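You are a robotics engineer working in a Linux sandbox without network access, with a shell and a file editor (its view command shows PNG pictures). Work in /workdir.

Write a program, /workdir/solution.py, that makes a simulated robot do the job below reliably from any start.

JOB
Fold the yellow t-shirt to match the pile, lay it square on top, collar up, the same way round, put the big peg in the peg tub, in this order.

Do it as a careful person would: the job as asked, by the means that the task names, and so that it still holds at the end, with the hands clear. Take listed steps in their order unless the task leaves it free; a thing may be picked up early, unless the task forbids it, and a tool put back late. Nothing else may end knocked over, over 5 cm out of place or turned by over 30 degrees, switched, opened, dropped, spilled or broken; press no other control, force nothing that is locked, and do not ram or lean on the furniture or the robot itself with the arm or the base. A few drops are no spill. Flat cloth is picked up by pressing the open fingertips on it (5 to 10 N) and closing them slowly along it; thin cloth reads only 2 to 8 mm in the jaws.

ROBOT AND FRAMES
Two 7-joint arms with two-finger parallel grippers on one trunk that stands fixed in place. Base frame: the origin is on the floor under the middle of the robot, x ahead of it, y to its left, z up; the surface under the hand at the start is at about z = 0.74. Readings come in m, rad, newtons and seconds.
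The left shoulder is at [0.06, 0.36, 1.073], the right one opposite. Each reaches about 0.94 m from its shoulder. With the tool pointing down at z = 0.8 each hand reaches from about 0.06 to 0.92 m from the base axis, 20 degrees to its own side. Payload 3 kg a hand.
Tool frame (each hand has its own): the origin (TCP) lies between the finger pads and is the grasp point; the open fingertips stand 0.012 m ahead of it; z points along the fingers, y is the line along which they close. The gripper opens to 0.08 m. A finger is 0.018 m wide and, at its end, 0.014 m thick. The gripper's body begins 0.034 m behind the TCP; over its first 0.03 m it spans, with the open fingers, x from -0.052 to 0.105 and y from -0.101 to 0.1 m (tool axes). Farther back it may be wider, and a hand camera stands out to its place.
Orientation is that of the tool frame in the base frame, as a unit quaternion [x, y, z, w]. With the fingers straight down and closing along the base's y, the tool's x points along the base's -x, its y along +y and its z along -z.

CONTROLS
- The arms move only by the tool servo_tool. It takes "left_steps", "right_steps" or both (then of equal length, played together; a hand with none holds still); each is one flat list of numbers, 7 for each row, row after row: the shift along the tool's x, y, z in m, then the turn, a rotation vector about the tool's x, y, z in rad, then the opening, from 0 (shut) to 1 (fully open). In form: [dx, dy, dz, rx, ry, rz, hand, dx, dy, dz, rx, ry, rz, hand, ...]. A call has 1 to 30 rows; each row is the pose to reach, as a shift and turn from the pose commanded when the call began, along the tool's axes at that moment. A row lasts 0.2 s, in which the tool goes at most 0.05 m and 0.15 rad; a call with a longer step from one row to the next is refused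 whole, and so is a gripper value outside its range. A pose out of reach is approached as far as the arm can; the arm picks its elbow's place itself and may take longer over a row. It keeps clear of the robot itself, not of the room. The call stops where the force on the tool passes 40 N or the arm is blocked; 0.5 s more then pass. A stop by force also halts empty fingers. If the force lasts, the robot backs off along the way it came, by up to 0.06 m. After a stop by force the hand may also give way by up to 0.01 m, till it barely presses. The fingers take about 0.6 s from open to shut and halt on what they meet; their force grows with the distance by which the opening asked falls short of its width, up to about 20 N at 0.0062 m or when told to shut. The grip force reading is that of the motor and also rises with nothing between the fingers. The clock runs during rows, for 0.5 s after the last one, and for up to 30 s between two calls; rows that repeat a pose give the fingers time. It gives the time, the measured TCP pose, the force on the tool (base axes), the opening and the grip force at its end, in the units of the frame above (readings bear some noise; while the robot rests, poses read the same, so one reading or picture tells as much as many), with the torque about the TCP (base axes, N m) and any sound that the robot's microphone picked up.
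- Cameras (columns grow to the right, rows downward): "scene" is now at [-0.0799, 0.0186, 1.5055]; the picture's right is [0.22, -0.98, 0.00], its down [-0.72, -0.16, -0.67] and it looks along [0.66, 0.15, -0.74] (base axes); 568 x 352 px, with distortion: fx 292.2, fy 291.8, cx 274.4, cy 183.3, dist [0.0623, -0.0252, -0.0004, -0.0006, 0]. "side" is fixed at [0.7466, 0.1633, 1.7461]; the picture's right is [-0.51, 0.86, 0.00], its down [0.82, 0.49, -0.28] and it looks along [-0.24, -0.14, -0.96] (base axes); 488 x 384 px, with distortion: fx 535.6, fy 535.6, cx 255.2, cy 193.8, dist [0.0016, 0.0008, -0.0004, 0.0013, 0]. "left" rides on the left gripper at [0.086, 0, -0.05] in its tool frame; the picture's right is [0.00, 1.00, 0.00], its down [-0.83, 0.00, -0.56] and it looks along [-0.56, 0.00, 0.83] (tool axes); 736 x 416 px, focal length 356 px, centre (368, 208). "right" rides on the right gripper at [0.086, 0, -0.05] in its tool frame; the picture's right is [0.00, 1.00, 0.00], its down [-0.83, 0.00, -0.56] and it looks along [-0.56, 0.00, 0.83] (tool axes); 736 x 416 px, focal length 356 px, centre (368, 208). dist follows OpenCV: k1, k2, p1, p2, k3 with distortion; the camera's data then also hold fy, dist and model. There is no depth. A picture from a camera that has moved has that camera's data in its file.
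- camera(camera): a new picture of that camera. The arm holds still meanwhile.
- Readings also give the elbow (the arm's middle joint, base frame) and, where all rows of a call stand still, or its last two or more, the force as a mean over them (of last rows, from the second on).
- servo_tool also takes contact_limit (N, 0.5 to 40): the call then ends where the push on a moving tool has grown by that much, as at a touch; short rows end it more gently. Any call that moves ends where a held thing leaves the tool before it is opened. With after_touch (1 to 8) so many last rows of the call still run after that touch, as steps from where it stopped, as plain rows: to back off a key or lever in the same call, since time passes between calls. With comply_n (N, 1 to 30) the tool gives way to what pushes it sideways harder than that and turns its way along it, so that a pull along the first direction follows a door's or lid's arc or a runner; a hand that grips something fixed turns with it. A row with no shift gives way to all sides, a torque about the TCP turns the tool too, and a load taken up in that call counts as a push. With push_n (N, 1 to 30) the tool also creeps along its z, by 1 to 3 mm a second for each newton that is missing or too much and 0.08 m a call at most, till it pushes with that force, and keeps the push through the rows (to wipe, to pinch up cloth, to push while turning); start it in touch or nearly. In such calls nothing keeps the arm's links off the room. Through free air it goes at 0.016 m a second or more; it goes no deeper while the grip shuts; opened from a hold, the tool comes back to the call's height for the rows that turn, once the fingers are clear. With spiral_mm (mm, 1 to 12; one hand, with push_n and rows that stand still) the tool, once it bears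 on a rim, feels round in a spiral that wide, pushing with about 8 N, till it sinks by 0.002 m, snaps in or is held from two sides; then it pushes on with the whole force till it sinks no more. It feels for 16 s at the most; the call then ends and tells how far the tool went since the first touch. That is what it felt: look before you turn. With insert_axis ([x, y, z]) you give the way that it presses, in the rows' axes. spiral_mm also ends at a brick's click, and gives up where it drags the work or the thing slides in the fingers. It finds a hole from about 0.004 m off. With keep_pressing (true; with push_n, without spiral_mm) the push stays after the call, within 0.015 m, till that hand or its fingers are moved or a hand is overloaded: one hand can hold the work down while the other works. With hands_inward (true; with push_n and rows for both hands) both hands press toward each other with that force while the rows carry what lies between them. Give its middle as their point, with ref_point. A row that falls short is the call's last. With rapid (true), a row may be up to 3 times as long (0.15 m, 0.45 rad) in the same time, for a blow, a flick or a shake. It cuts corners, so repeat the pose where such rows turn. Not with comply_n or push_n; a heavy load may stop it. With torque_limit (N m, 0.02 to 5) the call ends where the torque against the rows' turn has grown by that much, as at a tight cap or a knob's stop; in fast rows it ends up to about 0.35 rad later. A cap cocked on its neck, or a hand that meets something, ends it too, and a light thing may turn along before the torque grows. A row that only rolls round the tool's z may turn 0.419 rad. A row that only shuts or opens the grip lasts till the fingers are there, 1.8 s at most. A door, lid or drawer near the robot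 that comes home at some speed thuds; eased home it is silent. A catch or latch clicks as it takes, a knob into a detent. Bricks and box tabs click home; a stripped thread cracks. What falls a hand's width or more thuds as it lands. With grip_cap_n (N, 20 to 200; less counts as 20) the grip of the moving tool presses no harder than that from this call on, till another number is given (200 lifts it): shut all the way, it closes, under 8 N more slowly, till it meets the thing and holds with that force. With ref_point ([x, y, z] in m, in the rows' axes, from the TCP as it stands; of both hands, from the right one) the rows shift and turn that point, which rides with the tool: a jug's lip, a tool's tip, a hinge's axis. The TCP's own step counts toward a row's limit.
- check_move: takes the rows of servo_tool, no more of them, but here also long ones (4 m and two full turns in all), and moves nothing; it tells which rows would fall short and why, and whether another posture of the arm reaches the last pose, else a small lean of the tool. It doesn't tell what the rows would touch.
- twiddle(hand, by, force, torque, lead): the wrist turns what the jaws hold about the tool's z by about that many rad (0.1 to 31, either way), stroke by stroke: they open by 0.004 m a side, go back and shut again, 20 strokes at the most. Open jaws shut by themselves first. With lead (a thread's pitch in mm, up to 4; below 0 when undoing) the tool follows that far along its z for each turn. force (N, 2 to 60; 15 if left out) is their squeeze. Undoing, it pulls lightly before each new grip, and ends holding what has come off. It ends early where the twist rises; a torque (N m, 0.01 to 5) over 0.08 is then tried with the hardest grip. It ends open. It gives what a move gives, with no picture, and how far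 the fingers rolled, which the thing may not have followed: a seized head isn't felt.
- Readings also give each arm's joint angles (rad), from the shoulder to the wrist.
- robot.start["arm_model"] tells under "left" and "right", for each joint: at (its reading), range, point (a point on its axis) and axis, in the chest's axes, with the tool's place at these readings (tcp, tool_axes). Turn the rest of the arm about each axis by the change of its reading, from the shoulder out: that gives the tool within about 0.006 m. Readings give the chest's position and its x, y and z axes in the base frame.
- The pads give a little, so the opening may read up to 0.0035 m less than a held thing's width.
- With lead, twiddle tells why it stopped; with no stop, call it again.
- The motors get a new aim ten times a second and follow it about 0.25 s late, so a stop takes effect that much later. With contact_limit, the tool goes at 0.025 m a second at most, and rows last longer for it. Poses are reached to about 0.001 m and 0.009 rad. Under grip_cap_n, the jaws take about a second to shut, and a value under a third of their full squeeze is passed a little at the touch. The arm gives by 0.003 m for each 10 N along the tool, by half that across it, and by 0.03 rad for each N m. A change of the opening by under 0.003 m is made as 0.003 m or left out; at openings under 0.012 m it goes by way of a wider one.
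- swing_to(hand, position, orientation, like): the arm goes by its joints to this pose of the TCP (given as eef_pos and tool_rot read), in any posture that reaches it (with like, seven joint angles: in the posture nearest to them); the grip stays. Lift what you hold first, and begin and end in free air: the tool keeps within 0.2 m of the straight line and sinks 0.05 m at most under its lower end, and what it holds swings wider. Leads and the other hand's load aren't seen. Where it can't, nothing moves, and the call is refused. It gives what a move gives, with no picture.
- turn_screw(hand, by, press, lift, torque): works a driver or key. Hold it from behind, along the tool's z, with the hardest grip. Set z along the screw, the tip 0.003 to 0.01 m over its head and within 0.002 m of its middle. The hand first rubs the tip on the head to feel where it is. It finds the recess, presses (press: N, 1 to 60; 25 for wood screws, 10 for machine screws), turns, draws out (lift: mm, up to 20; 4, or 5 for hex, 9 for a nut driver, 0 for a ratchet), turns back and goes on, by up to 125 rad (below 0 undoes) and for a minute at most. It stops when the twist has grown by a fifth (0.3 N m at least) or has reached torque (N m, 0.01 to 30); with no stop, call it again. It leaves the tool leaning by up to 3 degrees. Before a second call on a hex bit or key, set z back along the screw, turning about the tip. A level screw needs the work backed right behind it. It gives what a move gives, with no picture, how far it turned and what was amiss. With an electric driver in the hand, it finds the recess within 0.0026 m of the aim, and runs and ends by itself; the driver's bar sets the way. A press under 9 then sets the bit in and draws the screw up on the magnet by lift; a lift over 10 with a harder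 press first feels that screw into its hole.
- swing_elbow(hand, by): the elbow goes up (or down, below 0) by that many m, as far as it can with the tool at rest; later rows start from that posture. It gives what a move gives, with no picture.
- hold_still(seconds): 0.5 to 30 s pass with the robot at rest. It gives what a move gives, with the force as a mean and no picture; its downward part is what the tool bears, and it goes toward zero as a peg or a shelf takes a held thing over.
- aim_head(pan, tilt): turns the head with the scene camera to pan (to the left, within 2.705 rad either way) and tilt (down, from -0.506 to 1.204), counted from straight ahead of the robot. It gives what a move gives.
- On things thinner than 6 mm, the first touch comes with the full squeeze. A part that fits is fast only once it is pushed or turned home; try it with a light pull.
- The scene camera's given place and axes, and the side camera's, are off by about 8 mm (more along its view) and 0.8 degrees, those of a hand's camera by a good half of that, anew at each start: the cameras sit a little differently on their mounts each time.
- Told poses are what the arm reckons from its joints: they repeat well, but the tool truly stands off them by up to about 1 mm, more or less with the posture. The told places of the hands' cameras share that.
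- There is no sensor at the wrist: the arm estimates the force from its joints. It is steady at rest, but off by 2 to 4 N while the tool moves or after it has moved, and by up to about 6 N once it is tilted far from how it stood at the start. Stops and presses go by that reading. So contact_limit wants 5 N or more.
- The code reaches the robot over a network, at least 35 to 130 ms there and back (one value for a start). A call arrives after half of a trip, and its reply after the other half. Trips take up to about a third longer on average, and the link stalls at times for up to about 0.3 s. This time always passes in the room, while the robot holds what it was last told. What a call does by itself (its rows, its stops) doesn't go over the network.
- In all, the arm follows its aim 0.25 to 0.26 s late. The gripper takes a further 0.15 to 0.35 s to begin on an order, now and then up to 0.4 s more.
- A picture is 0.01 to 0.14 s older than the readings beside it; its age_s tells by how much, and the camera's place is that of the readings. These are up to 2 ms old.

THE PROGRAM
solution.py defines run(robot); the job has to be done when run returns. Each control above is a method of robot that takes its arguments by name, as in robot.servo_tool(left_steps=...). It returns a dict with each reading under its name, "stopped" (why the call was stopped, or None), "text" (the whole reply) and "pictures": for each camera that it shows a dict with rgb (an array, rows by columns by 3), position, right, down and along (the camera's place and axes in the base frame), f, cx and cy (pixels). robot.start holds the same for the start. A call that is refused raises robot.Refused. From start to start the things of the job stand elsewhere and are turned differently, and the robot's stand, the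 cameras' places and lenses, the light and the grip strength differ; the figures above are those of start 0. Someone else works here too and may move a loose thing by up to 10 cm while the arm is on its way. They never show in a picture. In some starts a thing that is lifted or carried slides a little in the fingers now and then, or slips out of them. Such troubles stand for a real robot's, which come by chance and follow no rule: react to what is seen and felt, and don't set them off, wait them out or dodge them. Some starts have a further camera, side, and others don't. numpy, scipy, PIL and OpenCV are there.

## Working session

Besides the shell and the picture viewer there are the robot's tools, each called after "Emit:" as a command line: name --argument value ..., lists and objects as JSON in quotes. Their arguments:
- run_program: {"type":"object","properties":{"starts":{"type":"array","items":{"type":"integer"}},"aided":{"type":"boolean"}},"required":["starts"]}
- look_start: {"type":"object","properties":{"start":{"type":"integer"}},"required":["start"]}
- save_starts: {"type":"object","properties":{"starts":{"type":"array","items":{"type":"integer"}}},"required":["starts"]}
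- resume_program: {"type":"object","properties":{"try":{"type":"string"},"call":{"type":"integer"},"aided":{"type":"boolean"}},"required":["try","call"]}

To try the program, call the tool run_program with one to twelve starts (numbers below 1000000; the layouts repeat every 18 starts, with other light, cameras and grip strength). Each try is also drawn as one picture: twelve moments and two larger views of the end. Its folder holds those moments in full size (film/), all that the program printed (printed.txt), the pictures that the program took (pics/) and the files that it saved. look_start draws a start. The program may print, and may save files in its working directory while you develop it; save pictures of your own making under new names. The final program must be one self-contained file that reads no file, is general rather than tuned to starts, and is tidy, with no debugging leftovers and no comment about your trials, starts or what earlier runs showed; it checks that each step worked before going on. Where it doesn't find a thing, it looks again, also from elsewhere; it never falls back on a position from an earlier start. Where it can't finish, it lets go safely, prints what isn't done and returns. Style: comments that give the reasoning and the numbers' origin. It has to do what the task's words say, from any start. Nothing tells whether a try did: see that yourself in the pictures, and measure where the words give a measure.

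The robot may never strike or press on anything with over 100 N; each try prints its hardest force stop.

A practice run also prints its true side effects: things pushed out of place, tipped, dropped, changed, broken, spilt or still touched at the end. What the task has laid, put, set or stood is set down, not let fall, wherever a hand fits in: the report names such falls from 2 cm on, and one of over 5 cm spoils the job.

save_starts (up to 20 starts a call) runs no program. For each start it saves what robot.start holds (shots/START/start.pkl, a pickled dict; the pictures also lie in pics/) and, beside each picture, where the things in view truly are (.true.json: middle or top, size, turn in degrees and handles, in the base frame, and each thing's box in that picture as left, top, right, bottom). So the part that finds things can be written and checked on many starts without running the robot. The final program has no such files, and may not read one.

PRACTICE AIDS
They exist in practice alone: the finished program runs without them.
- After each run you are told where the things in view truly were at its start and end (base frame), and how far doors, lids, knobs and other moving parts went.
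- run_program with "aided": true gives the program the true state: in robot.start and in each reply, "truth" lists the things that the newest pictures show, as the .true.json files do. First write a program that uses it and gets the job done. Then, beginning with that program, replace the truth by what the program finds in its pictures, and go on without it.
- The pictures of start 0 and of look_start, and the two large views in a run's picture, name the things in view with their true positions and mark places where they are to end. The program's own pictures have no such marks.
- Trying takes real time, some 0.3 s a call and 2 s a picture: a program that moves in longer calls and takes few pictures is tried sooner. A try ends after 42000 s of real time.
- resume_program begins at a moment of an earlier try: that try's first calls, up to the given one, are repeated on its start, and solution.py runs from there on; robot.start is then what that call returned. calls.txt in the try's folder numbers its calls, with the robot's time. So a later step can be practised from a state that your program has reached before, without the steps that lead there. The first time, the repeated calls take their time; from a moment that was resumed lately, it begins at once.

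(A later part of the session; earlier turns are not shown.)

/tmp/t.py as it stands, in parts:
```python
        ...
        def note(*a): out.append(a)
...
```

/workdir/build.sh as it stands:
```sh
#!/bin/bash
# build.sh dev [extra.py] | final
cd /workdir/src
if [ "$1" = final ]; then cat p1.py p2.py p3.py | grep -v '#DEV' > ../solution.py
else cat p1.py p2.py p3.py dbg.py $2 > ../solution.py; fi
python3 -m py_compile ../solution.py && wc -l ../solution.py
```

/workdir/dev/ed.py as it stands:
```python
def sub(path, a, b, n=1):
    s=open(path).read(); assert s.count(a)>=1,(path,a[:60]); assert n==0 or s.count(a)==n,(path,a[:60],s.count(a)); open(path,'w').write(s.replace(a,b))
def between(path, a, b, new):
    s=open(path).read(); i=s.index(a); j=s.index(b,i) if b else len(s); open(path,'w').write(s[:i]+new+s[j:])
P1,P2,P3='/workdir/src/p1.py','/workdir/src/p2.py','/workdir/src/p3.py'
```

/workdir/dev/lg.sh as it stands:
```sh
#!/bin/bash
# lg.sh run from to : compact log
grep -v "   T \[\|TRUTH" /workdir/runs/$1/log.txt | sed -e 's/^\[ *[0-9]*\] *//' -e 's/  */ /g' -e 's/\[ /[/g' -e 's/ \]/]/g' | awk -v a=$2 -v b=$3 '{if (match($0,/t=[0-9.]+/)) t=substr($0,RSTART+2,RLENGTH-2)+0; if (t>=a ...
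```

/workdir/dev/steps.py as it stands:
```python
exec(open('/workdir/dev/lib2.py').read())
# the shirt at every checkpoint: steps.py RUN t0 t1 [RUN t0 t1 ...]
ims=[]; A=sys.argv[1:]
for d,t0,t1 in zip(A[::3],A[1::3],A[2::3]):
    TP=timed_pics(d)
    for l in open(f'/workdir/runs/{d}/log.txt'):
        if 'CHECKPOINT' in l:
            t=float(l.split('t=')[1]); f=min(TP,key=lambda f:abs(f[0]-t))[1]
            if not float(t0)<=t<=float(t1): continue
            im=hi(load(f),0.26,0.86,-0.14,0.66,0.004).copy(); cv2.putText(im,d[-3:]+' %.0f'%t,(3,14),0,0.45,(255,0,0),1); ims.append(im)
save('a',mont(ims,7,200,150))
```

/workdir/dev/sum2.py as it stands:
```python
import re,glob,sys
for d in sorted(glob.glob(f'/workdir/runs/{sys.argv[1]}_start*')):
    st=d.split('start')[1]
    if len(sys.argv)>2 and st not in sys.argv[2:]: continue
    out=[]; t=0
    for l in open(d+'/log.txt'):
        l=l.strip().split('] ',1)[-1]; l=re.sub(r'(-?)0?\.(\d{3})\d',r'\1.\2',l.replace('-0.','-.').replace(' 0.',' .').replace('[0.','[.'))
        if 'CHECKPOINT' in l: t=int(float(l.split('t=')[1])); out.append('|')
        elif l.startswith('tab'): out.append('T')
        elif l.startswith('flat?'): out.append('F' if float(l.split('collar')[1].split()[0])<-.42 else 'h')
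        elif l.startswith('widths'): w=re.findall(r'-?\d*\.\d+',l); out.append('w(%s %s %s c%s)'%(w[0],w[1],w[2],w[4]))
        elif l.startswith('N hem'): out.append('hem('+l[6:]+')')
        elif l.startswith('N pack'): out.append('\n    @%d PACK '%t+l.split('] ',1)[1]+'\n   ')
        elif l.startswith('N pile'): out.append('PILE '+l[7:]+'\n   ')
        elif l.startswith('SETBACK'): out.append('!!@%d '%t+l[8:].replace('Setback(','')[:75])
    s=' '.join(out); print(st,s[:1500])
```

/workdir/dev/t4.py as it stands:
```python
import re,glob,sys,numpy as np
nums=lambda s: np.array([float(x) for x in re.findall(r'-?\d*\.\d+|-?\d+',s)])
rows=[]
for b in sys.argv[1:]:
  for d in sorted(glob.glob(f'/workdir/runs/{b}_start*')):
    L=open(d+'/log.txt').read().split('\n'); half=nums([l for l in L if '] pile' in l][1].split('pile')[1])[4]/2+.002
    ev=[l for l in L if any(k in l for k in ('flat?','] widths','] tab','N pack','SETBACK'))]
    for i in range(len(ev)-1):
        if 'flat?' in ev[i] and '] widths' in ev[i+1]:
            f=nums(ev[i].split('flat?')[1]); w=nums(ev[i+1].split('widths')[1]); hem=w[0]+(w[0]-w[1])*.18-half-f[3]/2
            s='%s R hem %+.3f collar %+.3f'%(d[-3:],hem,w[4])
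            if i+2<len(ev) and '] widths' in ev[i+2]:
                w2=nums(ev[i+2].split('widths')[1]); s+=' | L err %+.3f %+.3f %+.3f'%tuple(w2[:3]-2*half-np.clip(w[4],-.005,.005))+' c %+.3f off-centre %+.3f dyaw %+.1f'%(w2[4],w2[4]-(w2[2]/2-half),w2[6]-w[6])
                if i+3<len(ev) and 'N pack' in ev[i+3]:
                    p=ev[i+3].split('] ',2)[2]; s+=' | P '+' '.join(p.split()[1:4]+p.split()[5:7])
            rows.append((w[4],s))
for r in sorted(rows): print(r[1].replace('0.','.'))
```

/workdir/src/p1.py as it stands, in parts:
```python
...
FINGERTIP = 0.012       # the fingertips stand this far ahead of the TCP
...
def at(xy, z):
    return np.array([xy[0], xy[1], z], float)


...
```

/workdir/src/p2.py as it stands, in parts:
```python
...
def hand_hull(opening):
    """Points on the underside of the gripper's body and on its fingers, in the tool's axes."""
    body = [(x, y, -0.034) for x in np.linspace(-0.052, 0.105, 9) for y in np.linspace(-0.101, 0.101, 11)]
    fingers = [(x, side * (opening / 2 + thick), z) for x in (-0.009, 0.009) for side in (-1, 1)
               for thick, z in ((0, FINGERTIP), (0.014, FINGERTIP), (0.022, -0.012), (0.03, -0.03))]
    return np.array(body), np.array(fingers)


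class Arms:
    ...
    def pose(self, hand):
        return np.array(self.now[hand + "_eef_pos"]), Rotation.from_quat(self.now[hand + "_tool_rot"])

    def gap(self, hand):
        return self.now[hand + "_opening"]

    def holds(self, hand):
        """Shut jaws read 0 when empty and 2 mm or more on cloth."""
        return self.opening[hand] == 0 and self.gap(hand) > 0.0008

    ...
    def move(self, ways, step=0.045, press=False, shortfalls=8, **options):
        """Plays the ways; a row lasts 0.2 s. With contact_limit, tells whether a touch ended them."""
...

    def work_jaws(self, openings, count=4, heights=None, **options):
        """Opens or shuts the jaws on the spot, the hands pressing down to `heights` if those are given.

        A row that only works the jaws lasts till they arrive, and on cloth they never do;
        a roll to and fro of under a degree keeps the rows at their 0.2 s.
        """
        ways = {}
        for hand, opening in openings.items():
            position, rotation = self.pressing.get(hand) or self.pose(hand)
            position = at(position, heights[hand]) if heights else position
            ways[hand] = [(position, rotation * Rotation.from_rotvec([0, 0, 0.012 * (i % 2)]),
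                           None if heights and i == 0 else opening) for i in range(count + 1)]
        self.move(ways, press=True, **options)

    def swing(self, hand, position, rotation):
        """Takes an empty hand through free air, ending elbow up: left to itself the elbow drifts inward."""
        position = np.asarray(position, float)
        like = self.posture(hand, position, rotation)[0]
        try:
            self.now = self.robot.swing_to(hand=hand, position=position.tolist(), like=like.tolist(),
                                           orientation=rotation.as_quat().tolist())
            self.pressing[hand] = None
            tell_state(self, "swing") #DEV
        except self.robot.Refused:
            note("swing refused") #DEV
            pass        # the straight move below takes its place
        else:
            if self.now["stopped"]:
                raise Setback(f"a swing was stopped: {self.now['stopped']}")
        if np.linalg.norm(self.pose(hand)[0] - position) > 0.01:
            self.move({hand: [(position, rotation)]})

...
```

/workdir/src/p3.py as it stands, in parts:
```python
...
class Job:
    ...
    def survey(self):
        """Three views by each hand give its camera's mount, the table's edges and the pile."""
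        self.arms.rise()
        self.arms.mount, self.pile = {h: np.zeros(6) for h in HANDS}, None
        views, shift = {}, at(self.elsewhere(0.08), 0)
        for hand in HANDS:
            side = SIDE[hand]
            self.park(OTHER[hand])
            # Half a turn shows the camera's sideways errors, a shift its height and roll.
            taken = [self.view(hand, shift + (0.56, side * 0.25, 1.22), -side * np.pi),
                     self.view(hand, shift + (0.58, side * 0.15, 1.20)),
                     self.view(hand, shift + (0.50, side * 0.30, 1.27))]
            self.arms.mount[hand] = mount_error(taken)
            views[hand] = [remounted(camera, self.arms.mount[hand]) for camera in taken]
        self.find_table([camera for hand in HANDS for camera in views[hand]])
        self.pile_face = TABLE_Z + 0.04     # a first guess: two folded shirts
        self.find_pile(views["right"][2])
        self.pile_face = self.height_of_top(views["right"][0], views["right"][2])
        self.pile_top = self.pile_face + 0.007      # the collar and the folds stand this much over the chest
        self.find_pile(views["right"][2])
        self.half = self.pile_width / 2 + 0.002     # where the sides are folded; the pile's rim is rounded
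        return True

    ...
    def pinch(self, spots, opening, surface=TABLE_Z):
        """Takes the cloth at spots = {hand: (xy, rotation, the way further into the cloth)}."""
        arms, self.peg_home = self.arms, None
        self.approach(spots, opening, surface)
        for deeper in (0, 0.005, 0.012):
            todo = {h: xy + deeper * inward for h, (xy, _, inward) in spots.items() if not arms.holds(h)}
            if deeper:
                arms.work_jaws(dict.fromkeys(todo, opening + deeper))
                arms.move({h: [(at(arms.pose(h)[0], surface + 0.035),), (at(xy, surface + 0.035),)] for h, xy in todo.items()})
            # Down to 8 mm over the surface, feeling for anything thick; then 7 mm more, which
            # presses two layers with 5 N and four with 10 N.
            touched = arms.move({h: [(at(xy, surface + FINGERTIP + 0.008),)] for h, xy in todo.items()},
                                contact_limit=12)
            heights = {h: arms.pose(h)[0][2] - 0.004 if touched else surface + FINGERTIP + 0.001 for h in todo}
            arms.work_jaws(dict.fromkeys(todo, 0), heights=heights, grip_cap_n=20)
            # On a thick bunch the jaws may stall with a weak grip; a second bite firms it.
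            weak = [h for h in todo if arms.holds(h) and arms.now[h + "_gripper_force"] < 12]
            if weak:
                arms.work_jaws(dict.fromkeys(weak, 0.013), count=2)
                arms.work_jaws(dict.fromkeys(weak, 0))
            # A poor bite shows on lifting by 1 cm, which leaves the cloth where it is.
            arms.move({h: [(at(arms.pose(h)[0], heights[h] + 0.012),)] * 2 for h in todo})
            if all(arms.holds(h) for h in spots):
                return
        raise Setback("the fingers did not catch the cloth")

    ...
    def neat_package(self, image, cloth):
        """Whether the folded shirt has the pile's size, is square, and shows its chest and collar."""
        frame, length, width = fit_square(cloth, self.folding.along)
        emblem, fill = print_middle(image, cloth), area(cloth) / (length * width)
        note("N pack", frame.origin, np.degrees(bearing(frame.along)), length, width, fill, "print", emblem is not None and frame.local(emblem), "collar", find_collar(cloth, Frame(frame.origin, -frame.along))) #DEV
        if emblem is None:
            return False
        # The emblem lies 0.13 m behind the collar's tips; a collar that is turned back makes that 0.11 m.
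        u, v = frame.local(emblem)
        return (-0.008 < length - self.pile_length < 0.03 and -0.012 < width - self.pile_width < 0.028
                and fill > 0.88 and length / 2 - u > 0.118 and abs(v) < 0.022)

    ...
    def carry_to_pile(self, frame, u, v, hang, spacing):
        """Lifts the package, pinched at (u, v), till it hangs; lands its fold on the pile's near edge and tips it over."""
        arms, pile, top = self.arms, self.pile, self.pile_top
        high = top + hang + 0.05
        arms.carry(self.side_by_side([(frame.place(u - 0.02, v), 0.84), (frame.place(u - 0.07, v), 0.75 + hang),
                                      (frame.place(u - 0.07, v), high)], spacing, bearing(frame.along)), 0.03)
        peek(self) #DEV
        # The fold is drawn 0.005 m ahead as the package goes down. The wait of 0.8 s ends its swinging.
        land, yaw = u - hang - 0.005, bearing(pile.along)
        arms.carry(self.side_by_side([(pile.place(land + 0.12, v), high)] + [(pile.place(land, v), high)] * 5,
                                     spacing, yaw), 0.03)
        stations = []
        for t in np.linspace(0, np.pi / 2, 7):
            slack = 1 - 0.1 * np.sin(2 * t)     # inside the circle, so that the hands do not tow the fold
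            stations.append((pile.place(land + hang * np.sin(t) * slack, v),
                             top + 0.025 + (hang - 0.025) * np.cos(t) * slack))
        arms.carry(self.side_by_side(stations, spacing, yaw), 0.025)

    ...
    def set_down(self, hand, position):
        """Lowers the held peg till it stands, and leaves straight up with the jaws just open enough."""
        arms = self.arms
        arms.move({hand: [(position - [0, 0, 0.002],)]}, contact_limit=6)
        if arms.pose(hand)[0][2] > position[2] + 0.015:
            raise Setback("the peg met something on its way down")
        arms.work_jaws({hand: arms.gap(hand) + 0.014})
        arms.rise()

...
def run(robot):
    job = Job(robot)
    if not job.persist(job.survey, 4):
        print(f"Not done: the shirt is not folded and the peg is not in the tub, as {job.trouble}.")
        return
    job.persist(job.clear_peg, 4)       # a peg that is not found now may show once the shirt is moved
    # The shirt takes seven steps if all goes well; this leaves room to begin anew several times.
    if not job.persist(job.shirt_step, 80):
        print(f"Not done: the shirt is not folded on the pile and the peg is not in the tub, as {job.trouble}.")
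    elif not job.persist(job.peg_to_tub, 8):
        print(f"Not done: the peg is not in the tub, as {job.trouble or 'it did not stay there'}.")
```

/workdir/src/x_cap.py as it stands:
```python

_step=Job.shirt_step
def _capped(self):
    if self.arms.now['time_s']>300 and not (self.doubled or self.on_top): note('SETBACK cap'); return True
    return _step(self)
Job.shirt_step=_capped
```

View /workdir/pics/a.jpg

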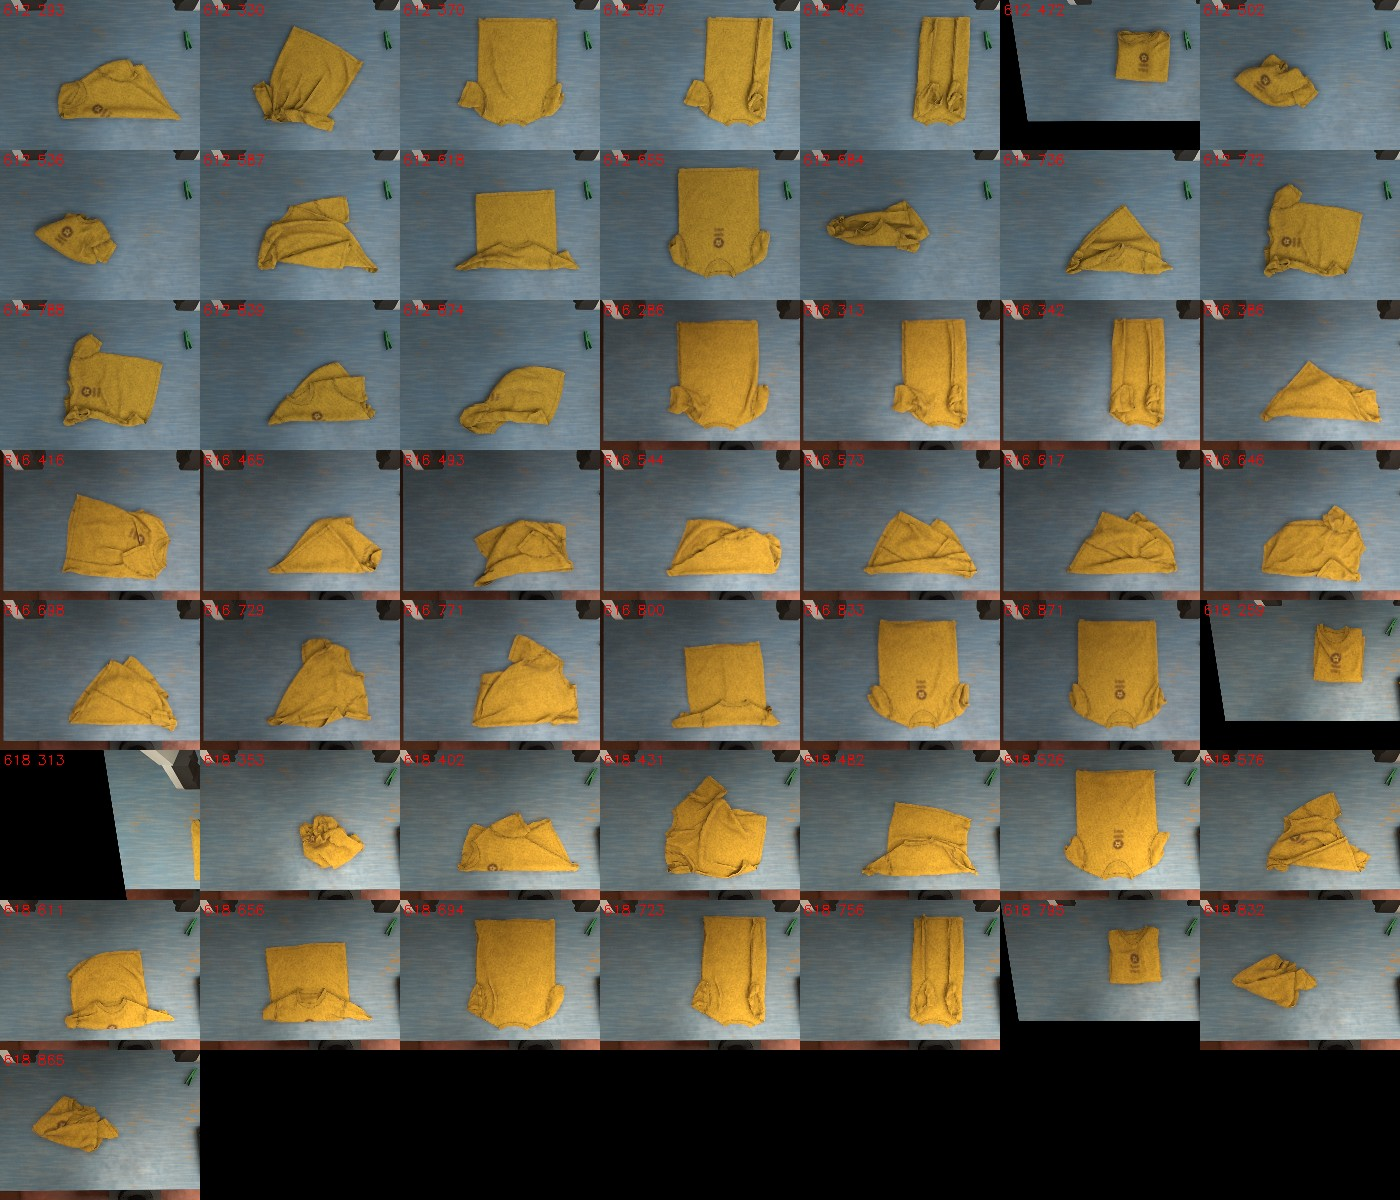

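```bash
cd /workdir; bash dev/lg.sh 038_start620 200 240 250 | grep -v SETBACK | sed 's/| r [^|]*|//' ; echo; bash dev/lg.sh 038_start612 770 783 250 | grep -v SETBACK| sed 's/| r [^|]*|//'; echo; grep -h -B3 "passed its limit" runs/035_start605/log.txt | grep -v SETBACK | sed -e 's/^\[ *[0-9]*\] *//' -e 's/  */ /g'| cut -c1-250; python3 dev/steps.py 038_start620 0 260
```

```text
swing t=201.4 l [0.391 0.404 0.899] F[1 -1 0] o80.0 g0 q[-0.1 -0.3 -0. -0.] 
swing t=204.8 l [0.54 0.22 1.27] F[1 -1 -2] o80.0 g0 q[0.2 0.2 -0. 0.1] 
CHECKPOINT step t=204.8
hem score 0.0045
swing t=208.4 l [0.325 0.433 0.88] F[-1 -2 1] o80.0 g0 q[-0.2 -0.3 -0. -0.3] 
move t=209.7 l [0.325 0.432 0.785] F[2 1 1] o55.4 g0 q[-0.2 0.1 -0. -0.6] 
move t=211.3 l [0.324 0.433 0.76] F[0 -1 1] o25.0 g0 q[-0.2 0.2 -0.1 -0.7] 
move t=212.3 l [0.324 0.432 0.754] F[1 0 0] o21.5 g2 q[-0.2 0.2 -0.1 -0.7] stopped in row 3 (left hand): the force on the tool passed its limit at 69 N (the readings
move t=214.3 l [0.324 0.432 0.754] F[0 0 -2] o34.7 g0 q[-0.2 0.2 -0.1 -0.7] 
move t=215.6 l [0.324 0.433 0.9] F[0 -1 0] o34.7 g0 q[-0.2 -0.4 -0. -0.3] 
swing t=219.1 l [0.54 0.22 1.27] F[0 0 -1] o34.7 g0 q[0.2 0.2 0. 0.1] 
move t=221.2 l [0.54 0.22 1.269] F[0 -1 -1] o79.6 g0 q[0.2 0.2 0. 0.1] 
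CHECKPOINT step t=221.2
hem score 0.0045
swing t=224.8 l [0.325 0.432 0.88] F[-2 -4 -1] o79.6 g0 q[-0.2 -0.3 -0. -0.3] 
move t=226.1 l [0.325 0.433 0.785] F[1 -1 1] o54.9 g0 q[-0.2 0.1 -0. -0.6] 
move t=227.7 l [0.325 0.433 0.76] F[0 -2 -1] o24.9 g0 q[-0.2 0.2 -0.1 -0.7] 
move t=228.7 l [0.325 0.432 0.754] F[0 0 -1] o24.9 g0 q[-0.2 0.2 -0.1 -0.7] stopped in row 3 (left hand): the force on the tool passed its limit at 75 N (the readings
move t=230.2 l [0.324 0.432 0.754] F[0 0 0] o34.9 g0 q[-0.2 0.2 -0.1 -0.7] 
move t=231.6 l [0.325 0.432 0.9] F[0 -2 -1] o34.9 g0 q[-0.2 -0.4 -0. -0.3] 
swing t=235.0 l [0.54 0.22 1.271] F[0 -2 -1] o34.9 g0 q[0.2 0.2 0. 0.1] 
move t=237.2 l [0.54 0.22 1.27] F[1 -1 -1] o80.0 g0 q[0.2 0.2 0. 0.1] 
CHECKPOINT step t=237.2
hem score 0.0045

swing t=771.9 l [0.54 0.219 1.271] F[2 0 -2] o80.1 g0 q[0.1 0.2 0.1 0.1] 
CHECKPOINT step t=771.9
hem score 0.0033
swing t=775.5 l [0.359 0.39 0.88] F[2 0 -1] o80.1 g0 q[-0.1 -0.3 -0. -0.2] 
move t=777.4 l [0.359 0.39 0.785] F[2 0 -2] o61.2 g0 q[-0.1 0.1 -0. -0.4] 
move t=778.9 l [0.359 0.391 0.76] F[1 -1 -2] o29.4 g0 q[-0.1 0.2 -0.1 -0.5] 
move t=780.0 l [0.36 0.391 0.754] F[2 1 -1] o8.8 g0 q[-0. 0.3 -0.1 -0.6] stopped in row 3 (left hand): the force on the tool passed its limit at 40 N (the readings
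move t=781.7 l [0.359 0.391 0.754] F[0 1 -1] o34.7 g0 q[-0. 0.3 -0.1 -0.6] 
move t=783.0 l [0.358 0.391 0.9] F[0 0 -1] o34.7 g0 q[-0.1 -0.4 0. -0.1] 

move t=556.3 l [0.42 0.45 1.05] F[ 5 0 -1] o80.0 g0 q[-0.2 -0.5 -0. -0. ]| r [ 0.63 -0.468 0.836] F[-2 2 -1] o16.2 g18 q[-0.6 0.5 0.4 -0.3]| 
TRUTH [[[.653 .005 .742] [.692 .311 .743] [.392 .411 .748] [.379 -.065 .748]] [.469 .165 .769] .68 .777 'C' [[.692 .311 .743] [.381 .413 .751] [.375 -.061 .752] [.654 -.001 .75]]]
tub close [0.6296 -0.4699]
move t=560.2 l [0.42 0.45 1.05] F[ 4 0 -2] o80.0 g0 q[-0.2 -0.5 -0. -0. ]| r [ 0.631 -0.469 0.76 ] F[-3 1 0] o16.2 g18 q[-0.5 0.7 0.3 -0.4]| stopped in row 2 (right hand): the force on the tool passed its limit at 40 N (the reading
```

View /workdir/pics/a.jpg

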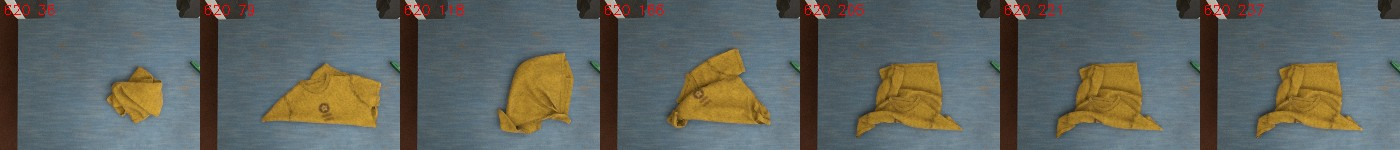

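```bash
cd /workdir; python3 dev/fin2.py 038; for s in 612 618; do grep -h -B9 "N hem" runs/038_start$s/log.txt | grep " move" | sed -e 's/^\[ *[0-9]*\] *//' -e 's/ q\[[^]]*\]//g' -e 's/  */ /g' | cut -c1-140 | tail -n +3| awk 'NR%1==0' ; done | grep -v "0.785\]\|0.786\]\|0.76 \]\|0.761\]"
```

```text
move t=210.7 l [0.391 0.174 0.757] F[ 2 -1 12] o2.4 g8| r [0.384 0.028 0.756] F[1 1 6] o4.9 g6| 
move t=217.8 l [0.391 0.174 0.757] F[2 2 8] o13.3 g1| r [0.384 0.028 0.756] F[0 2 7] o12.6 g0| 
move t=220.1 l [0.391 0.174 0.757] F[2 1 8] o2.1 g22| r [0.384 0.027 0.756] F[0 3 7] o2.4 g20| 
move t=221.1 l [0.391 0.173 0.765] F[ 0 1 -4] o2.1 g22| r [0.384 0.027 0.765] F[0 3 0] o2.4 g20| 
move t=225.2 l [0.584 0.166 0.906] F[ 2 0 -3] o2.1 g22| r [0.577 0.016 0.907] F[1 0 1] o2.4 g20| 
move t=448.0 l [0.4 0.188 0.757] F[5 0 9] o10.1 g4| r [0.388 0.024 0.756] F[2 1 5] o9.1 g4| 
move t=451.1 l [0.399 0.188 0.757] F[ 1 1 10] o12.6 g0| r [0.388 0.024 0.756] F[1 2 7] o12.9 g0| 
move t=453.9 l [0.4 0.188 0.757] F[2 2 9] o2.4 g22| r [0.388 0.024 0.756] F[0 1 8] o4.6 g22| 
move t=454.9 l [0.399 0.188 0.764] F[ 0 1 -3] o2.4 g22| r [0.388 0.024 0.765] F[-1 0 1] o4.6 g21| 
move t=458.8 l [0.588 0.176 0.902] F[0 0 0] o2.4 g21| r [0.575 0.007 0.903] F[0 0 1] o4.6 g21| 
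move t=233.1 l [0.388 0.181 0.757] F[2 2 9] o2.6 g12| r [0.379 0.044 0.756] F[ 0 -1 11] o2.3 g20| 
move t=235.8 l [0.387 0.182 0.757] F[ 1 2 11] o13.3 g0| r [0.379 0.044 0.756] F[-1 -1 10] o2.3 g20| 
move t=238.2 l [0.388 0.181 0.757] F[ 2 2 12] o2.3 g21| r [0.379 0.044 0.756] F[-1 -1 10] o2.3 g20| 
move t=239.2 l [0.388 0.181 0.764] F[ 0 1 -1] o2.3 g20| r [0.378 0.043 0.764] F[1 0 0] o2.3 g20| 
move t=244.2 l [0.588 0.169 0.91 ] F[1 0 1] o2.3 g20| r [0.578 0.029 0.91 ] F[ 3 -2 0] o2.3 g20| 
move t=769.1 l [0.398 0.193 0.766] F[ 2 0 -3] o0.0 g1| r [0.391 0.03 0.765] F[0 0 2] o4.9 g19| 
move t=771.6 l [0.398 0.193 0.765] F[ 0 0 -3] o37.1 g0| r [0.391 0.031 0.765] F[0 0 2] o4.9 g19| 
move t=772.6 l [0.401 0.194 0.775] F[ 0 -2 -2] o37.1 g0| r [0.391 0.031 0.765] F[0 0 2] o4.9 g19| 
move t=775.8 l [0.403 0.193 0.757] F[ 0 0 11] o3.5 g16| r [0.391 0.03 0.765] F[ 1 -2 2] o4.9 g19| 
move t=777.3 l [0.403 0.192 0.765] F[-1 -2 -3] o3.2 g22| r [0.391 0.031 0.765] F[ 0 -2 2] o4.9 g18| 
move t=781.1 l [0.583 0.188 0.901] F[ 1 -1 -1] o3.2 g21| r [0.576 0.019 0.903] F[ 0 1 -1] o4.9 g19| 
```

View /workdir/pics/a.jpg

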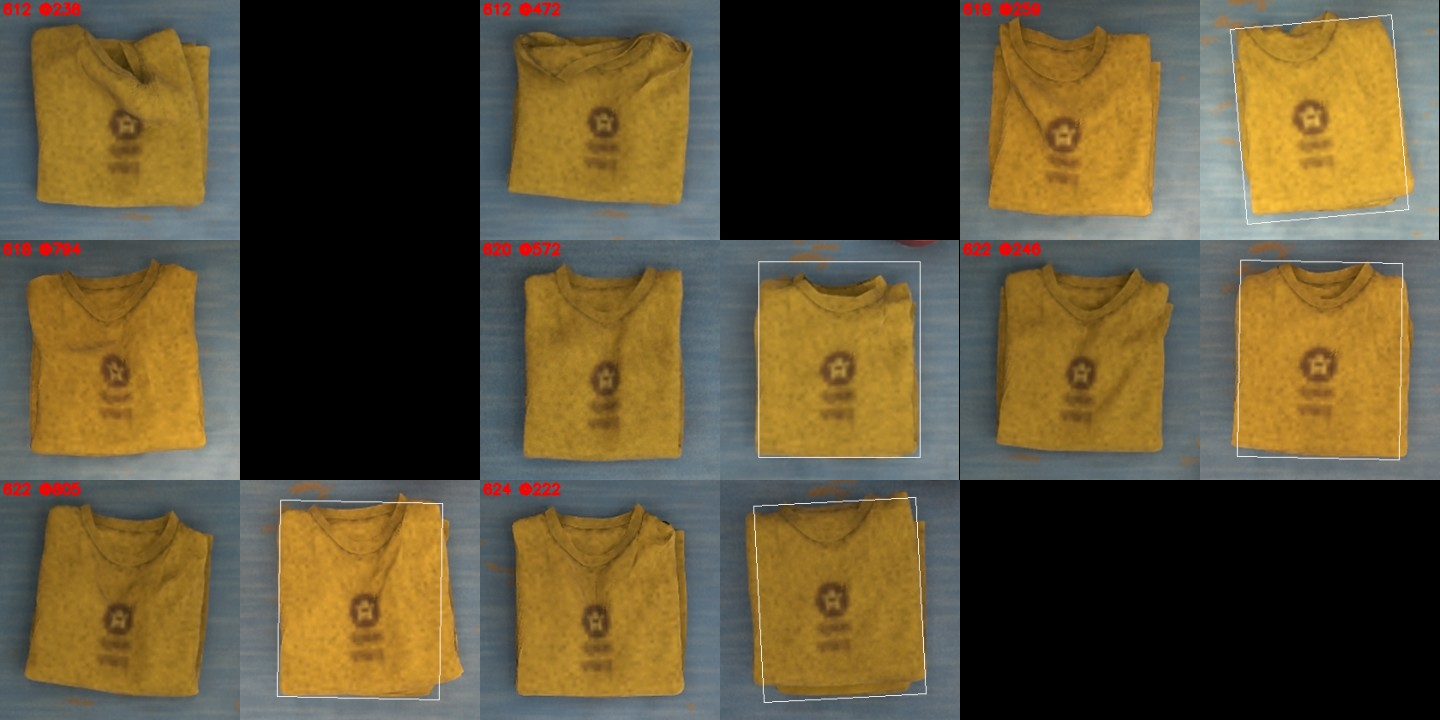

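```bash
cd /workdir; cat > /tmp/e8.py <<'E'
exec(open('/workdir/dev/ed.py').read())
between(P2,'    def work_jaws','    def swing','''    def work_jaws(self, openings, count=4, heights=None, **options):
        """Opens or shuts the jaws on the spot, the hands first pressing down to `heights` if those are given.

        A row that only works the jaws lasts till they arrive, and on cloth they never do;
        a roll to and fro of under a degree keeps the rows at their 0.2 s.
        """
        ways = {}
        for hand, opening in openings.items():
            position, rotation = self.pressing.get(hand) or self.pose(hand)
            # Pressing takes three rows, which makes it 0.012 m a second: a fingertip may meet the bare table.
            down = np.linspace(position, at(position, heights[hand]), 4) if heights else [position]
            ways[hand] = [(place, rotation) for place in down[1:]]
            ways[hand] += [(down[-1], rotation * Rotation.from_rotvec([0, 0, 0.012 * (i % 2)]), opening)
                           for i in range(bool(heights), count + 1)]
        self.move(ways, press=True, **options)

''')
between(P3,'            # Down to 8 mm over the surface','            # A poor bite shows','''            # Fingertips 1 mm over the surface press two layers with 5 N and four with 10 N.
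            # The lowest corner of a leaning finger must not be driven into the table.
            fingers = hand_hull(opening + deeper)[1]
            heights = {h: surface + max(FINGERTIP + 0.001, -spots[h][1].apply(fingers)[:, 2].min() - 0.0005) for h in todo}
            # The hands first feel their way to 7 mm above that, as the cloth may be thick.
            if arms.move({h: [(at(xy, heights[h] + 0.007),)] for h, xy in todo.items()}, contact_limit=12):
                heights = {h: max(arms.pose(h)[0][2] - 0.004, heights[h]) for h in todo}
            arms.work_jaws(dict.fromkeys(todo, 0), heights=heights, grip_cap_n=20)
            # A weak grip may only need more time. On a thick bunch the jaws stall, and a second bite firms it.
            for again in (False, True):
                weak = [h for h in todo if arms.holds(h) and arms.now[h + "_gripper_force"] < 12]
                if weak and again:
                    note("second bite", weak) #DEV
                    arms.work_jaws({h: arms.gap(h) + 0.006 for h in weak}, count=2)
                if weak:
                    arms.work_jaws(dict.fromkeys(weak, 0))
''')
sub(P3,'''        arms.move({hand: [(position - [0, 0, 0.002],)]}, contact_limit=6)
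''','''        if not arms.move({hand: [(position + [0, 0, 0.012],)]}, contact_limit=6):
            arms.move({hand: [(position - [0, 0, 0.002],)]}, 0.002, contact_limit=6)    # hard meets hard: slowly
''')
sub(P3,'length / 2 - u > 0.118','length / 2 - u > 0.113')
sub(P3,'a collar that is turned back makes that 0.11 m','a collar that is turned back makes that 0.105 m')
sub(P3,"self.half = self.pile_width / 2 + 0.002     # where the sides are folded; the pile's rim is rounded","self.half = self.pile_width / 2     # the sides are folded this far from the shirt's middle")
sub(P3,'drawn 0.005 m ahead','drawn 0.008 m ahead'); sub(P3,'u - hang - 0.005','u - hang - 0.008')
sub(P3,'job.shirt_step, 80','job.shirt_step, 120')
E
python3 /tmp/e8.py; sed -i 's/>300/>330/' src/x_cap.py; sed -i 's#\[4\]/2+.002#[4]/2+(.002 if b<"039" else 0)#' dev/t4.py; ./build.sh dev x_cap.py; grep -h "\] pile" runs/03[78]*/log.txt | awk '{print $(NF-5),$(NF-4),$(NF-3)}' | sort | uniq -c | sort -k3 | paste - - -
```

```text
1396 ../solution.py
      1 0.2139 0.1769 0.7800	      1 0.2140 0.1780 0.7800	      1 0.2160 0.1780 0.7800
      1 0.2155 0.1786 0.7750	      1 0.2160 0.1800 0.7750	      1 0.2180 0.1800 0.7750
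      1 0.2160 0.1800 0.7760	      1 0.2160 0.1820 0.7750	      1 0.2200 0.1820 0.7750
      3 0.2180 0.1820 0.7750	      1 0.2180 0.1820 0.7800	      1 0.2181 0.1824 0.7750
      1 0.2183 0.1830 0.7750	      1 0.2184 0.1830 0.7750	      1 0.2182 0.1835 0.7750
      1 0.2181 0.1837 0.7750	      1 0.2193 0.1837 0.7750	      1 0.2180 0.1838 0.7800
      3 0.2180 0.1840 0.7750	      1 0.2160 0.1840 0.7760	      1 0.2140 0.1840 0.7800
      1 0.2185 0.1842 0.7750	      1 0.2176 0.1843 0.7750	      1 0.2193 0.1843 0.7750
      1 0.2154 0.1843 0.7800	      1 0.2141 0.1844 0.7800	      1 0.2161 0.1846 0.7760
      1 0.2190 0.1852 0.7750	      1 0.2165 0.1855 0.7750	      1 0.2171 0.1871 0.7800
      1 0.2152 0.1875 0.7800	      1 0.2199 0.1877 0.7750	      1 0.2200 0.1880 0.7750
      1 0.2180 0.1880 0.7800	      1 0.2170 0.1883 0.7750	      1 0.2186 0.1888 0.7800
      1 0.2200 0.1900 0.7750	      1 0.2160 0.1900 0.7800	      1 0.2165 0.1903 0.7800
      1 0.2173 0.1922 0.7750	      1 0.2187 0.1923 0.7740	
```

Emit:
run_program --starts '[612,613,614,615,617,619,621,623,625,627]' --aided true

```text
start 612: the program ran to its end; ended at 322 s after 154 calls; force stops 0; side effects: none; picture: runs/039_start612/film.png
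truly, at the start (base frame, m): yellow t-shirt middle [0.519, 0.344, 0.762], its own corners (two of the hem, then the upper outer ends) [[0.47, 0.318, 0.743], [0.523, 0.35, 0.742], [0.555, 0.284, 0.741], [0.47, 0.457, 0.742]], the middle of its top edge [0.563, 0.381, 0.742], 22% lying open; big peg middle [0.694, -0.053, 0.748], turned -11.0 degrees; peg tub top [0.65, -0.256, 0.744], turned 26.0 degrees; folded yellow t-shirt middle [0.411, -0.269, 0.771], turned -92.0 degrees; peg tub middle [0.65, -0.256, 0.765], turned 26.0 degrees; folded yellow t-shirt middle [0.409, -0.28, 0.75], turned -95.0 degrees
truly, at the end (base frame, m): yellow t-shirt middle [0.403, -0.274, 0.797], its own corners (two of the hem, then the upper outer ends) [[0.489, -0.237, 0.789], [0.481, -0.298, 0.799], [0.422, -0.314, 0.79], [0.383, -0.214, 0.79]], the middle of its top edge [0.495, -0.268, 0.784], 25% lying open; big peg middle [0.65, -0.257, 0.752], turned -6.0 degrees; peg tub top [0.65, -0.256, 0.744], turned 26.0 degrees

start 613: the program ran to its end; ended at 377 s after 176 calls; force stops 0; side effects: none; picture: runs/039_start613/film.png
truly, at the start (base frame, m): yellow t-shirt middle [0.578, 0.22, 0.762], its own corners (two of the hem, then the upper outer ends) [[0.542, 0.178, 0.743], [0.579, 0.227, 0.742], [0.634, 0.178, 0.741], [0.49, 0.306, 0.741]], the middle of its top edge [0.605, 0.272, 0.742], 22% lying open; big peg middle [0.707, -0.155, 0.748], turned -16.0 degrees; peg tub top [0.68, -0.37, 0.744], turned -90.0 degrees; folded yellow t-shirt middle [0.459, -0.298, 0.771], turned -87.0 degrees; folded yellow t-shirt middle [0.46, -0.305, 0.75], turned -89.0 degrees; peg tub middle [0.68, -0.37, 0.765], turned -90.0 degrees
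truly, at the end (base frame, m): yellow t-shirt middle [0.452, -0.293, 0.796], its own corners (two of the hem, then the upper outer ends) [[0.531, -0.265, 0.796], [0.539, -0.325, 0.79], [0.462, -0.337, 0.79], [0.471, -0.248, 0.793]], the middle of its top edge [0.556, -0.304, 0.783], 26% lying open; big peg middle [0.68, -0.368, 0.752], turned -34.0 degrees; peg tub top [0.68, -0.37, 0.744], turned -90.0 degrees

start 614: the program ran to its end; ended at 300 s after 142 calls; force stops 0; side effects: none; picture: runs/039_start614/film.png
truly, at the start (base frame, m): yellow t-shirt middle [0.553, 0.213, 0.762], its own corners (two of the hem, then the upper outer ends) [[0.5, 0.195, 0.743], [0.557, 0.218, 0.742], [0.578, 0.147, 0.741], [0.522, 0.332, 0.742]], the middle of its top edge [0.602, 0.242, 0.742], 22% lying open; big peg middle [0.589, -0.121, 0.748], turned 52.0 degrees; peg tub top [0.68, -0.42, 0.744], turned -90.0 degrees; folded yellow t-shirt middle [0.467, -0.334, 0.771], turned -84.0 degrees; folded yellow t-shirt middle [0.469, -0.339, 0.75], turned -87.0 degrees; peg tub middle [0.68, -0.42, 0.765], turned -90.0 degrees
truly, at the end (base frame, m): yellow t-shirt middle [0.46, -0.336, 0.796], its own corners (two of the hem, then the upper outer ends) [[0.531, -0.286, 0.799], [0.547, -0.35, 0.792], [0.468, -0.4, 0.792], [0.458, -0.29, 0.791]], the middle of its top edge [0.556, -0.322, 0.783], 26% lying open; big peg middle [0.682, -0.418, 0.752], turned -18.0 degrees; peg tub top [0.68, -0.42, 0.744], turned -90.0 degrees

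start 615: the program ran to its end; ended at 310 s after 146 calls; force stops 0; side effects: none; picture: runs/039_start615/film.png
truly, at the start (base frame, m): yellow t-shirt middle [0.387, 0.136, 0.762], its own corners (two of the hem, then the upper outer ends) [[0.332, 0.128, 0.743], [0.392, 0.14, 0.742], [0.4, 0.067, 0.741], [0.379, 0.259, 0.742]], the middle of its top edge [0.441, 0.156, 0.742], 22% lying open; big peg middle [0.76, -0.246, 0.748], turned -3.0 degrees; peg tub top [0.58, -0.47, 0.744], turned -90.0 degrees; peg tub middle [0.58, -0.47, 0.765], turned -90.0 degrees; folded yellow t-shirt middle [0.364, -0.337, 0.771], turned -88.0 degrees; folded yellow t-shirt middle [0.364, -0.345, 0.75], turned -91.0 degrees
truly, at the end (base frame, m): yellow t-shirt middle [0.358, -0.337, 0.795], its own corners (two of the hem, then the upper outer ends) [[0.442, -0.307, 0.791], [0.446, -0.353, 0.79], [0.367, -0.4, 0.791], [0.368, -0.28, 0.79]], the middle of its top edge [0.468, -0.339, 0.783], 26% lying open; big peg middle [0.582, -0.471, 0.752], turned 117.0 degrees; peg tub top [0.58, -0.47, 0.744], turned -90.0 degrees

start 617: the program ran to its end; ended at 314 s after 146 calls; force stops 0; side effects: none; picture: runs/039_start617/film.png
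truly, at the start (base frame, m): yellow t-shirt middle [0.539, 0.324, 0.762], its own corners (two of the hem, then the upper outer ends) [[0.485, 0.312, 0.743], [0.544, 0.329, 0.742], [0.559, 0.257, 0.741], [0.518, 0.446, 0.742]], the middle of its top edge [0.591, 0.35, 0.742], 22% lying open; big peg middle [0.831, -0.209, 0.748], turned 159.0 degrees; peg tub top [0.73, -0.32, 0.744], turned -90.0 degrees; folded yellow t-shirt middle [0.52, -0.198, 0.771], turned -88.0 degrees; folded yellow t-shirt middle [0.52, -0.205, 0.75], turned -90.0 degrees; peg tub middle [0.73, -0.32, 0.765], turned -90.0 degrees
truly, at the end (base frame, m): yellow t-shirt middle [0.512, -0.197, 0.796], its own corners (two of the hem, then the upper outer ends) [[0.598, -0.155, 0.795], [0.598, -0.208, 0.799], [0.511, -0.267, 0.79], [0.502, -0.12, 0.79]], the middle of its top edge [0.611, -0.19, 0.786], 25% lying open; big peg middle [0.73, -0.32, 0.752], turned -44.0 degrees; peg tub top [0.73, -0.32, 0.744], turned -90.0 degrees

start 619: the program ran to its end; ended at 426 s after 195 calls; force stops 0; side effects: none; picture: runs/039_start619/film.png
truly, at the start (base frame, m): yellow t-shirt middle [0.594, 0.213, 0.762], its own corners (two of the hem, then the upper outer ends) [[0.54, 0.199, 0.743], [0.599, 0.219, 0.742], [0.616, 0.147, 0.741], [0.57, 0.334, 0.742]], the middle of its top edge [0.645, 0.241, 0.742], 22% lying open; big peg middle [0.65, -0.145, 0.748], turned -138.0 degrees; peg tub top [0.68, -0.37, 0.744], turned -90.0 degrees; folded yellow t-shirt middle [0.459, -0.281, 0.771], turned -94.0 degrees; folded yellow t-shirt middle [0.457, -0.294, 0.75], turned -97.0 degrees; peg tub middle [0.68, -0.37, 0.765], turned -90.0 degrees
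truly, at the end (base frame, m): yellow t-shirt middle [0.46, -0.284, 0.795], its own corners (two of the hem, then the upper outer ends) [[0.538, -0.27, 0.794], [0.544, -0.34, 0.793], [0.467, -0.345, 0.79], [0.482, -0.209, 0.793]], the middle of its top edge [0.571, -0.287, 0.786], 27% lying open; big peg middle [0.682, -0.369, 0.752], turned 162.0 degrees; peg tub top [0.68, -0.37, 0.744], turned -90.0 degrees

start 621: the program ran to its end; ended at 330 s after 160 calls; force stops 0; side effects: none; picture: runs/039_start621/film.png
truly, at the start (base frame, m): yellow t-shirt middle [0.433, 0.315, 0.762], its own corners (two of the hem, then the upper outer ends) [[0.382, 0.292, 0.743], [0.437, 0.32, 0.742], [0.464, 0.252, 0.741], [0.39, 0.43, 0.742]], the middle of its top edge [0.479, 0.349, 0.742], 22% lying open; big peg middle [0.616, -0.028, 0.748], turned 124.0 degrees; peg tub top [0.58, -0.37, 0.744], turned -90.0 degrees; folded yellow t-shirt middle [0.402, -0.166, 0.771], turned -103.0 degrees; folded yellow t-shirt middle [0.399, -0.176, 0.75], turned -106.0 degrees; peg tub middle [0.58, -0.37, 0.765], turned -90.0 degrees
truly, at the end (base frame, m): yellow t-shirt middle [0.404, -0.163, 0.795], its own corners (two of the hem, then the upper outer ends) [[0.498, -0.158, 0.798], [0.471, -0.258, 0.807], [0.398, -0.223, 0.791], [0.444, -0.098, 0.79]], the middle of its top edge [0.501, -0.176, 0.783], 29% lying open; big peg middle [0.581, -0.37, 0.752], turned 97.0 degrees; peg tub top [0.58, -0.37, 0.744], turned -90.0 degrees

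start 623: the program ran to its end; ended at 309 s after 150 calls; force stops 0; side effects: none; picture: runs/039_start623/film.png
truly, at the start (base frame, m): yellow t-shirt middle [0.56, 0.16, 0.762], its own corners (two of the hem, then the upper outer ends) [[0.521, 0.12, 0.743], [0.562, 0.167, 0.742], [0.613, 0.114, 0.741], [0.478, 0.252, 0.742]], the middle of its top edge [0.591, 0.209, 0.742], 22% lying open; big peg middle [0.563, -0.169, 0.748], turned -4.0 degrees; peg tub top [0.63, -0.47, 0.744], turned -90.0 degrees; peg tub middle [0.63, -0.47, 0.765], turned -90.0 degrees; folded yellow t-shirt middle [0.403, -0.406, 0.771], turned -88.0 degrees; folded yellow t-shirt middle [0.402, -0.414, 0.75], turned -90.0 degrees
truly, at the end (base frame, m): yellow t-shirt middle [0.39, -0.401, 0.795], its own corners (two of the hem, then the upper outer ends) [[0.47, -0.377, 0.793], [0.467, -0.436, 0.793], [0.402, -0.44, 0.791], [0.391, -0.343, 0.791]], the middle of its top edge [0.479, -0.388, 0.783], 26% lying open; big peg middle [0.632, -0.468, 0.752], turned 156.0 degrees; peg tub top [0.63, -0.47, 0.744], turned -90.0 degrees

start 625: the program ran to its end; ended at 318 s after 157 calls; force stops 0; side effects: none; picture: runs/039_start625/film.png
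truly, at the start (base frame, m): yellow t-shirt middle [0.473, 0.352, 0.762], its own corners (two of the hem, then the upper outer ends) [[0.431, 0.315, 0.743], [0.475, 0.358, 0.742], [0.522, 0.302, 0.741], [0.397, 0.449, 0.742]], the middle of its top edge [0.506, 0.399, 0.742], 22% lying open; big peg middle [0.579, -0.128, 0.748], turned -101.0 degrees; peg tub top [0.63, -0.32, 0.744], turned -90.0 degrees; peg tub middle [0.63, -0.32, 0.765], turned -90.0 degrees; folded yellow t-shirt middle [0.399, -0.242, 0.771], turned -88.0 degrees; folded yellow t-shirt middle [0.398, -0.25, 0.75], turned -91.0 degrees
truly, at the end (base frame, m): yellow t-shirt middle [0.395, -0.241, 0.795], its own corners (two of the hem, then the upper outer ends) [[0.483, -0.197, 0.804], [0.485, -0.275, 0.792], [0.399, -0.279, 0.8], [0.41, -0.2, 0.793]], the middle of its top edge [0.497, -0.223, 0.785], 28% lying open; big peg middle [0.632, -0.319, 0.752], turned -30.0 degrees; peg tub top [0.63, -0.32, 0.744], turned -90.0 degrees

start 627: the program ran to its end; ended at 384 s after 171 calls; force stops 0; side effects: none; picture: runs/039_start627/film.png
truly, at the start (base frame, m): yellow t-shirt middle [0.392, 0.218, 0.762], its own corners (two of the hem, then the upper outer ends) [[0.341, 0.197, 0.743], [0.397, 0.223, 0.742], [0.422, 0.154, 0.741], [0.354, 0.335, 0.742]], the middle of its top edge [0.44, 0.25, 0.742], 22% lying open; big peg middle [0.593, -0.014, 0.748], turned -164.0 degrees; peg tub top [0.58, -0.37, 0.744], turned -90.0 degrees; peg tub middle [0.58, -0.37, 0.765], turned -90.0 degrees; folded yellow t-shirt middle [0.369, -0.32, 0.771], turned -88.0 degrees; folded yellow t-shirt middle [0.368, -0.327, 0.75], turned -90.0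 degrees
truly, at the end (base frame, m): yellow t-shirt middle [0.363, -0.316, 0.795], its own corners (two of the hem, then the upper outer ends) [[0.447, -0.29, 0.799], [0.448, -0.354, 0.799], [0.378, -0.374, 0.795], [0.385, -0.325, 0.786]], the middle of its top edge [0.465, -0.324, 0.783], 27% lying open; big peg middle [0.582, -0.37, 0.752], turned -14.0 degrees; peg tub top [0.58, -0.37, 0.744], turned -90.0 degrees
```

```bash
cd /workdir; rm -rf src_v4; cp -r src src_v4; python3 dev/sum2.py 039 | cut -c1-300 | grep -v '^ *$'; python3 dev/t2.py 039 | grep -c MISS; grep -c "second bite" runs/039*/log.txt | cut -d: -f2 | paste -s; python3 dev/fin2.py 039
```

```text
612 T | T | h | F | w(.245 .246 .260 c-.001) | w(.179 .171 .164 c-.001) hem(.004 .003 [.012 .007]) | 
    @229 PACK -1.684 .218 .175 .938 print [-.014 -.003] collar [-.109 -.007 .001]
    PILE -.003 -.002 -.001 -.004 print .022 -.008
613 T | T | | h | F | w(.251 .250 .279 c-.007) !!@172 'a move was stopped: stopped in row 2 (right hand): the held thing left the | w(.247 .250 .277 c-.003) | w(.181 .181 .181 c-.001) hem(.004 -.003 [-.002 .004]) | 
    @296 PACK -.000 .218 .182 .941 print [-.018 .000] collar [-.108 .011 .001]
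    PILE -.001 .005 -.002 .008 print .018 -.004
614 T | T | h | F | w(.248 .250 .259 c-.001) | w(.183 .192 .186 c.001) hem(.002 .001 [.008 .005]) | 
    @210 PACK -4.635 .218 .191 .935 print [-.019 -.001] collar [-.109 .001 .001]
    PILE -.000 .000 .007 .004 print .019 -.008
615 T | T | h | F | w(.250 .251 .273 c-.009) | w(.172 .173 .170 c-.007) hem(.002 .007 [.002 .008]) | 
    @219 PACK -2.095 .218 .175 .938 print [-.016 .000] collar [-.109 .005 .001]
    PILE -.002 .006 .002 -.002 print .019 -.003
617 T | T | h | F | w(.241 .245 .259 c-.007) | w(.177 .171 .167 c-.001) hem(.004 .006 [.008 .008]) | 
    @228 PACK -1.909 .222 .176 .917 print [-.017 -.001] collar [-.109 -.013 .004]
    PILE -.003 -.002 .000 -.000 print .014 -.007
619 T | T | | T | | h | F | w(.251 .248 .262 c-.009) | w(.180 .174 .169 c-.007) hem(-.000 .008 [.005 .006]) | 
    @337 PACK 5.194 .216 .194 .893 print [-.018 .001] collar [-.110 -.003 .002]
    PILE -.003 .009 .003 .001 print .023 -.005
621 T | T | h | F | w(.258 .258 .275 c-.001) | w(.194 .193 .188 c-.001) hem(.007 -.000 [.008 .005]) | 
    @243 PACK -1.397 .209 .208 .892 print [-.023 .002] collar [-.110 -.003 .003]
    PILE -.003 .006 .007 .015 print .016 .007
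623 T | T | h | F | w(.255 .255 .265 c.001) | w(.178 .173 .166 c-.001) hem(.007 .011 [.006 .010]) | 
    @224 PACK -.000 .224 .178 .937 print [-.015 .006] collar [-.111 -.015 .001]
    PILE .001 .004 -.002 .006 print .018 .009
625 T | T | h | F | w(.247 .256 .268 c.013) | w(.189 .189 .184 c.017) hem(-.004 .011 [.006 .003]) | 
    @239 PACK -1.145 .217 .198 .916 print [-.019 .004] collar [-.111 -.015 .002]
    PILE -.004 .004 .006 .012 print .017 .005
627 T | T | h | F | w(.248 .250 .265 c-.003) | w(.184 .182 .184 c-.001) hem(.003 .005 [.008 .013]) | 
    @298 PACK .000 .210 .194 .938 print [-.021 -.004] collar [-.108 .009 .002]
    PILE -.004 -.004 -.000 .008 print .013 -.002
0
1	3	0	1	0	1	0	0	0	5
```

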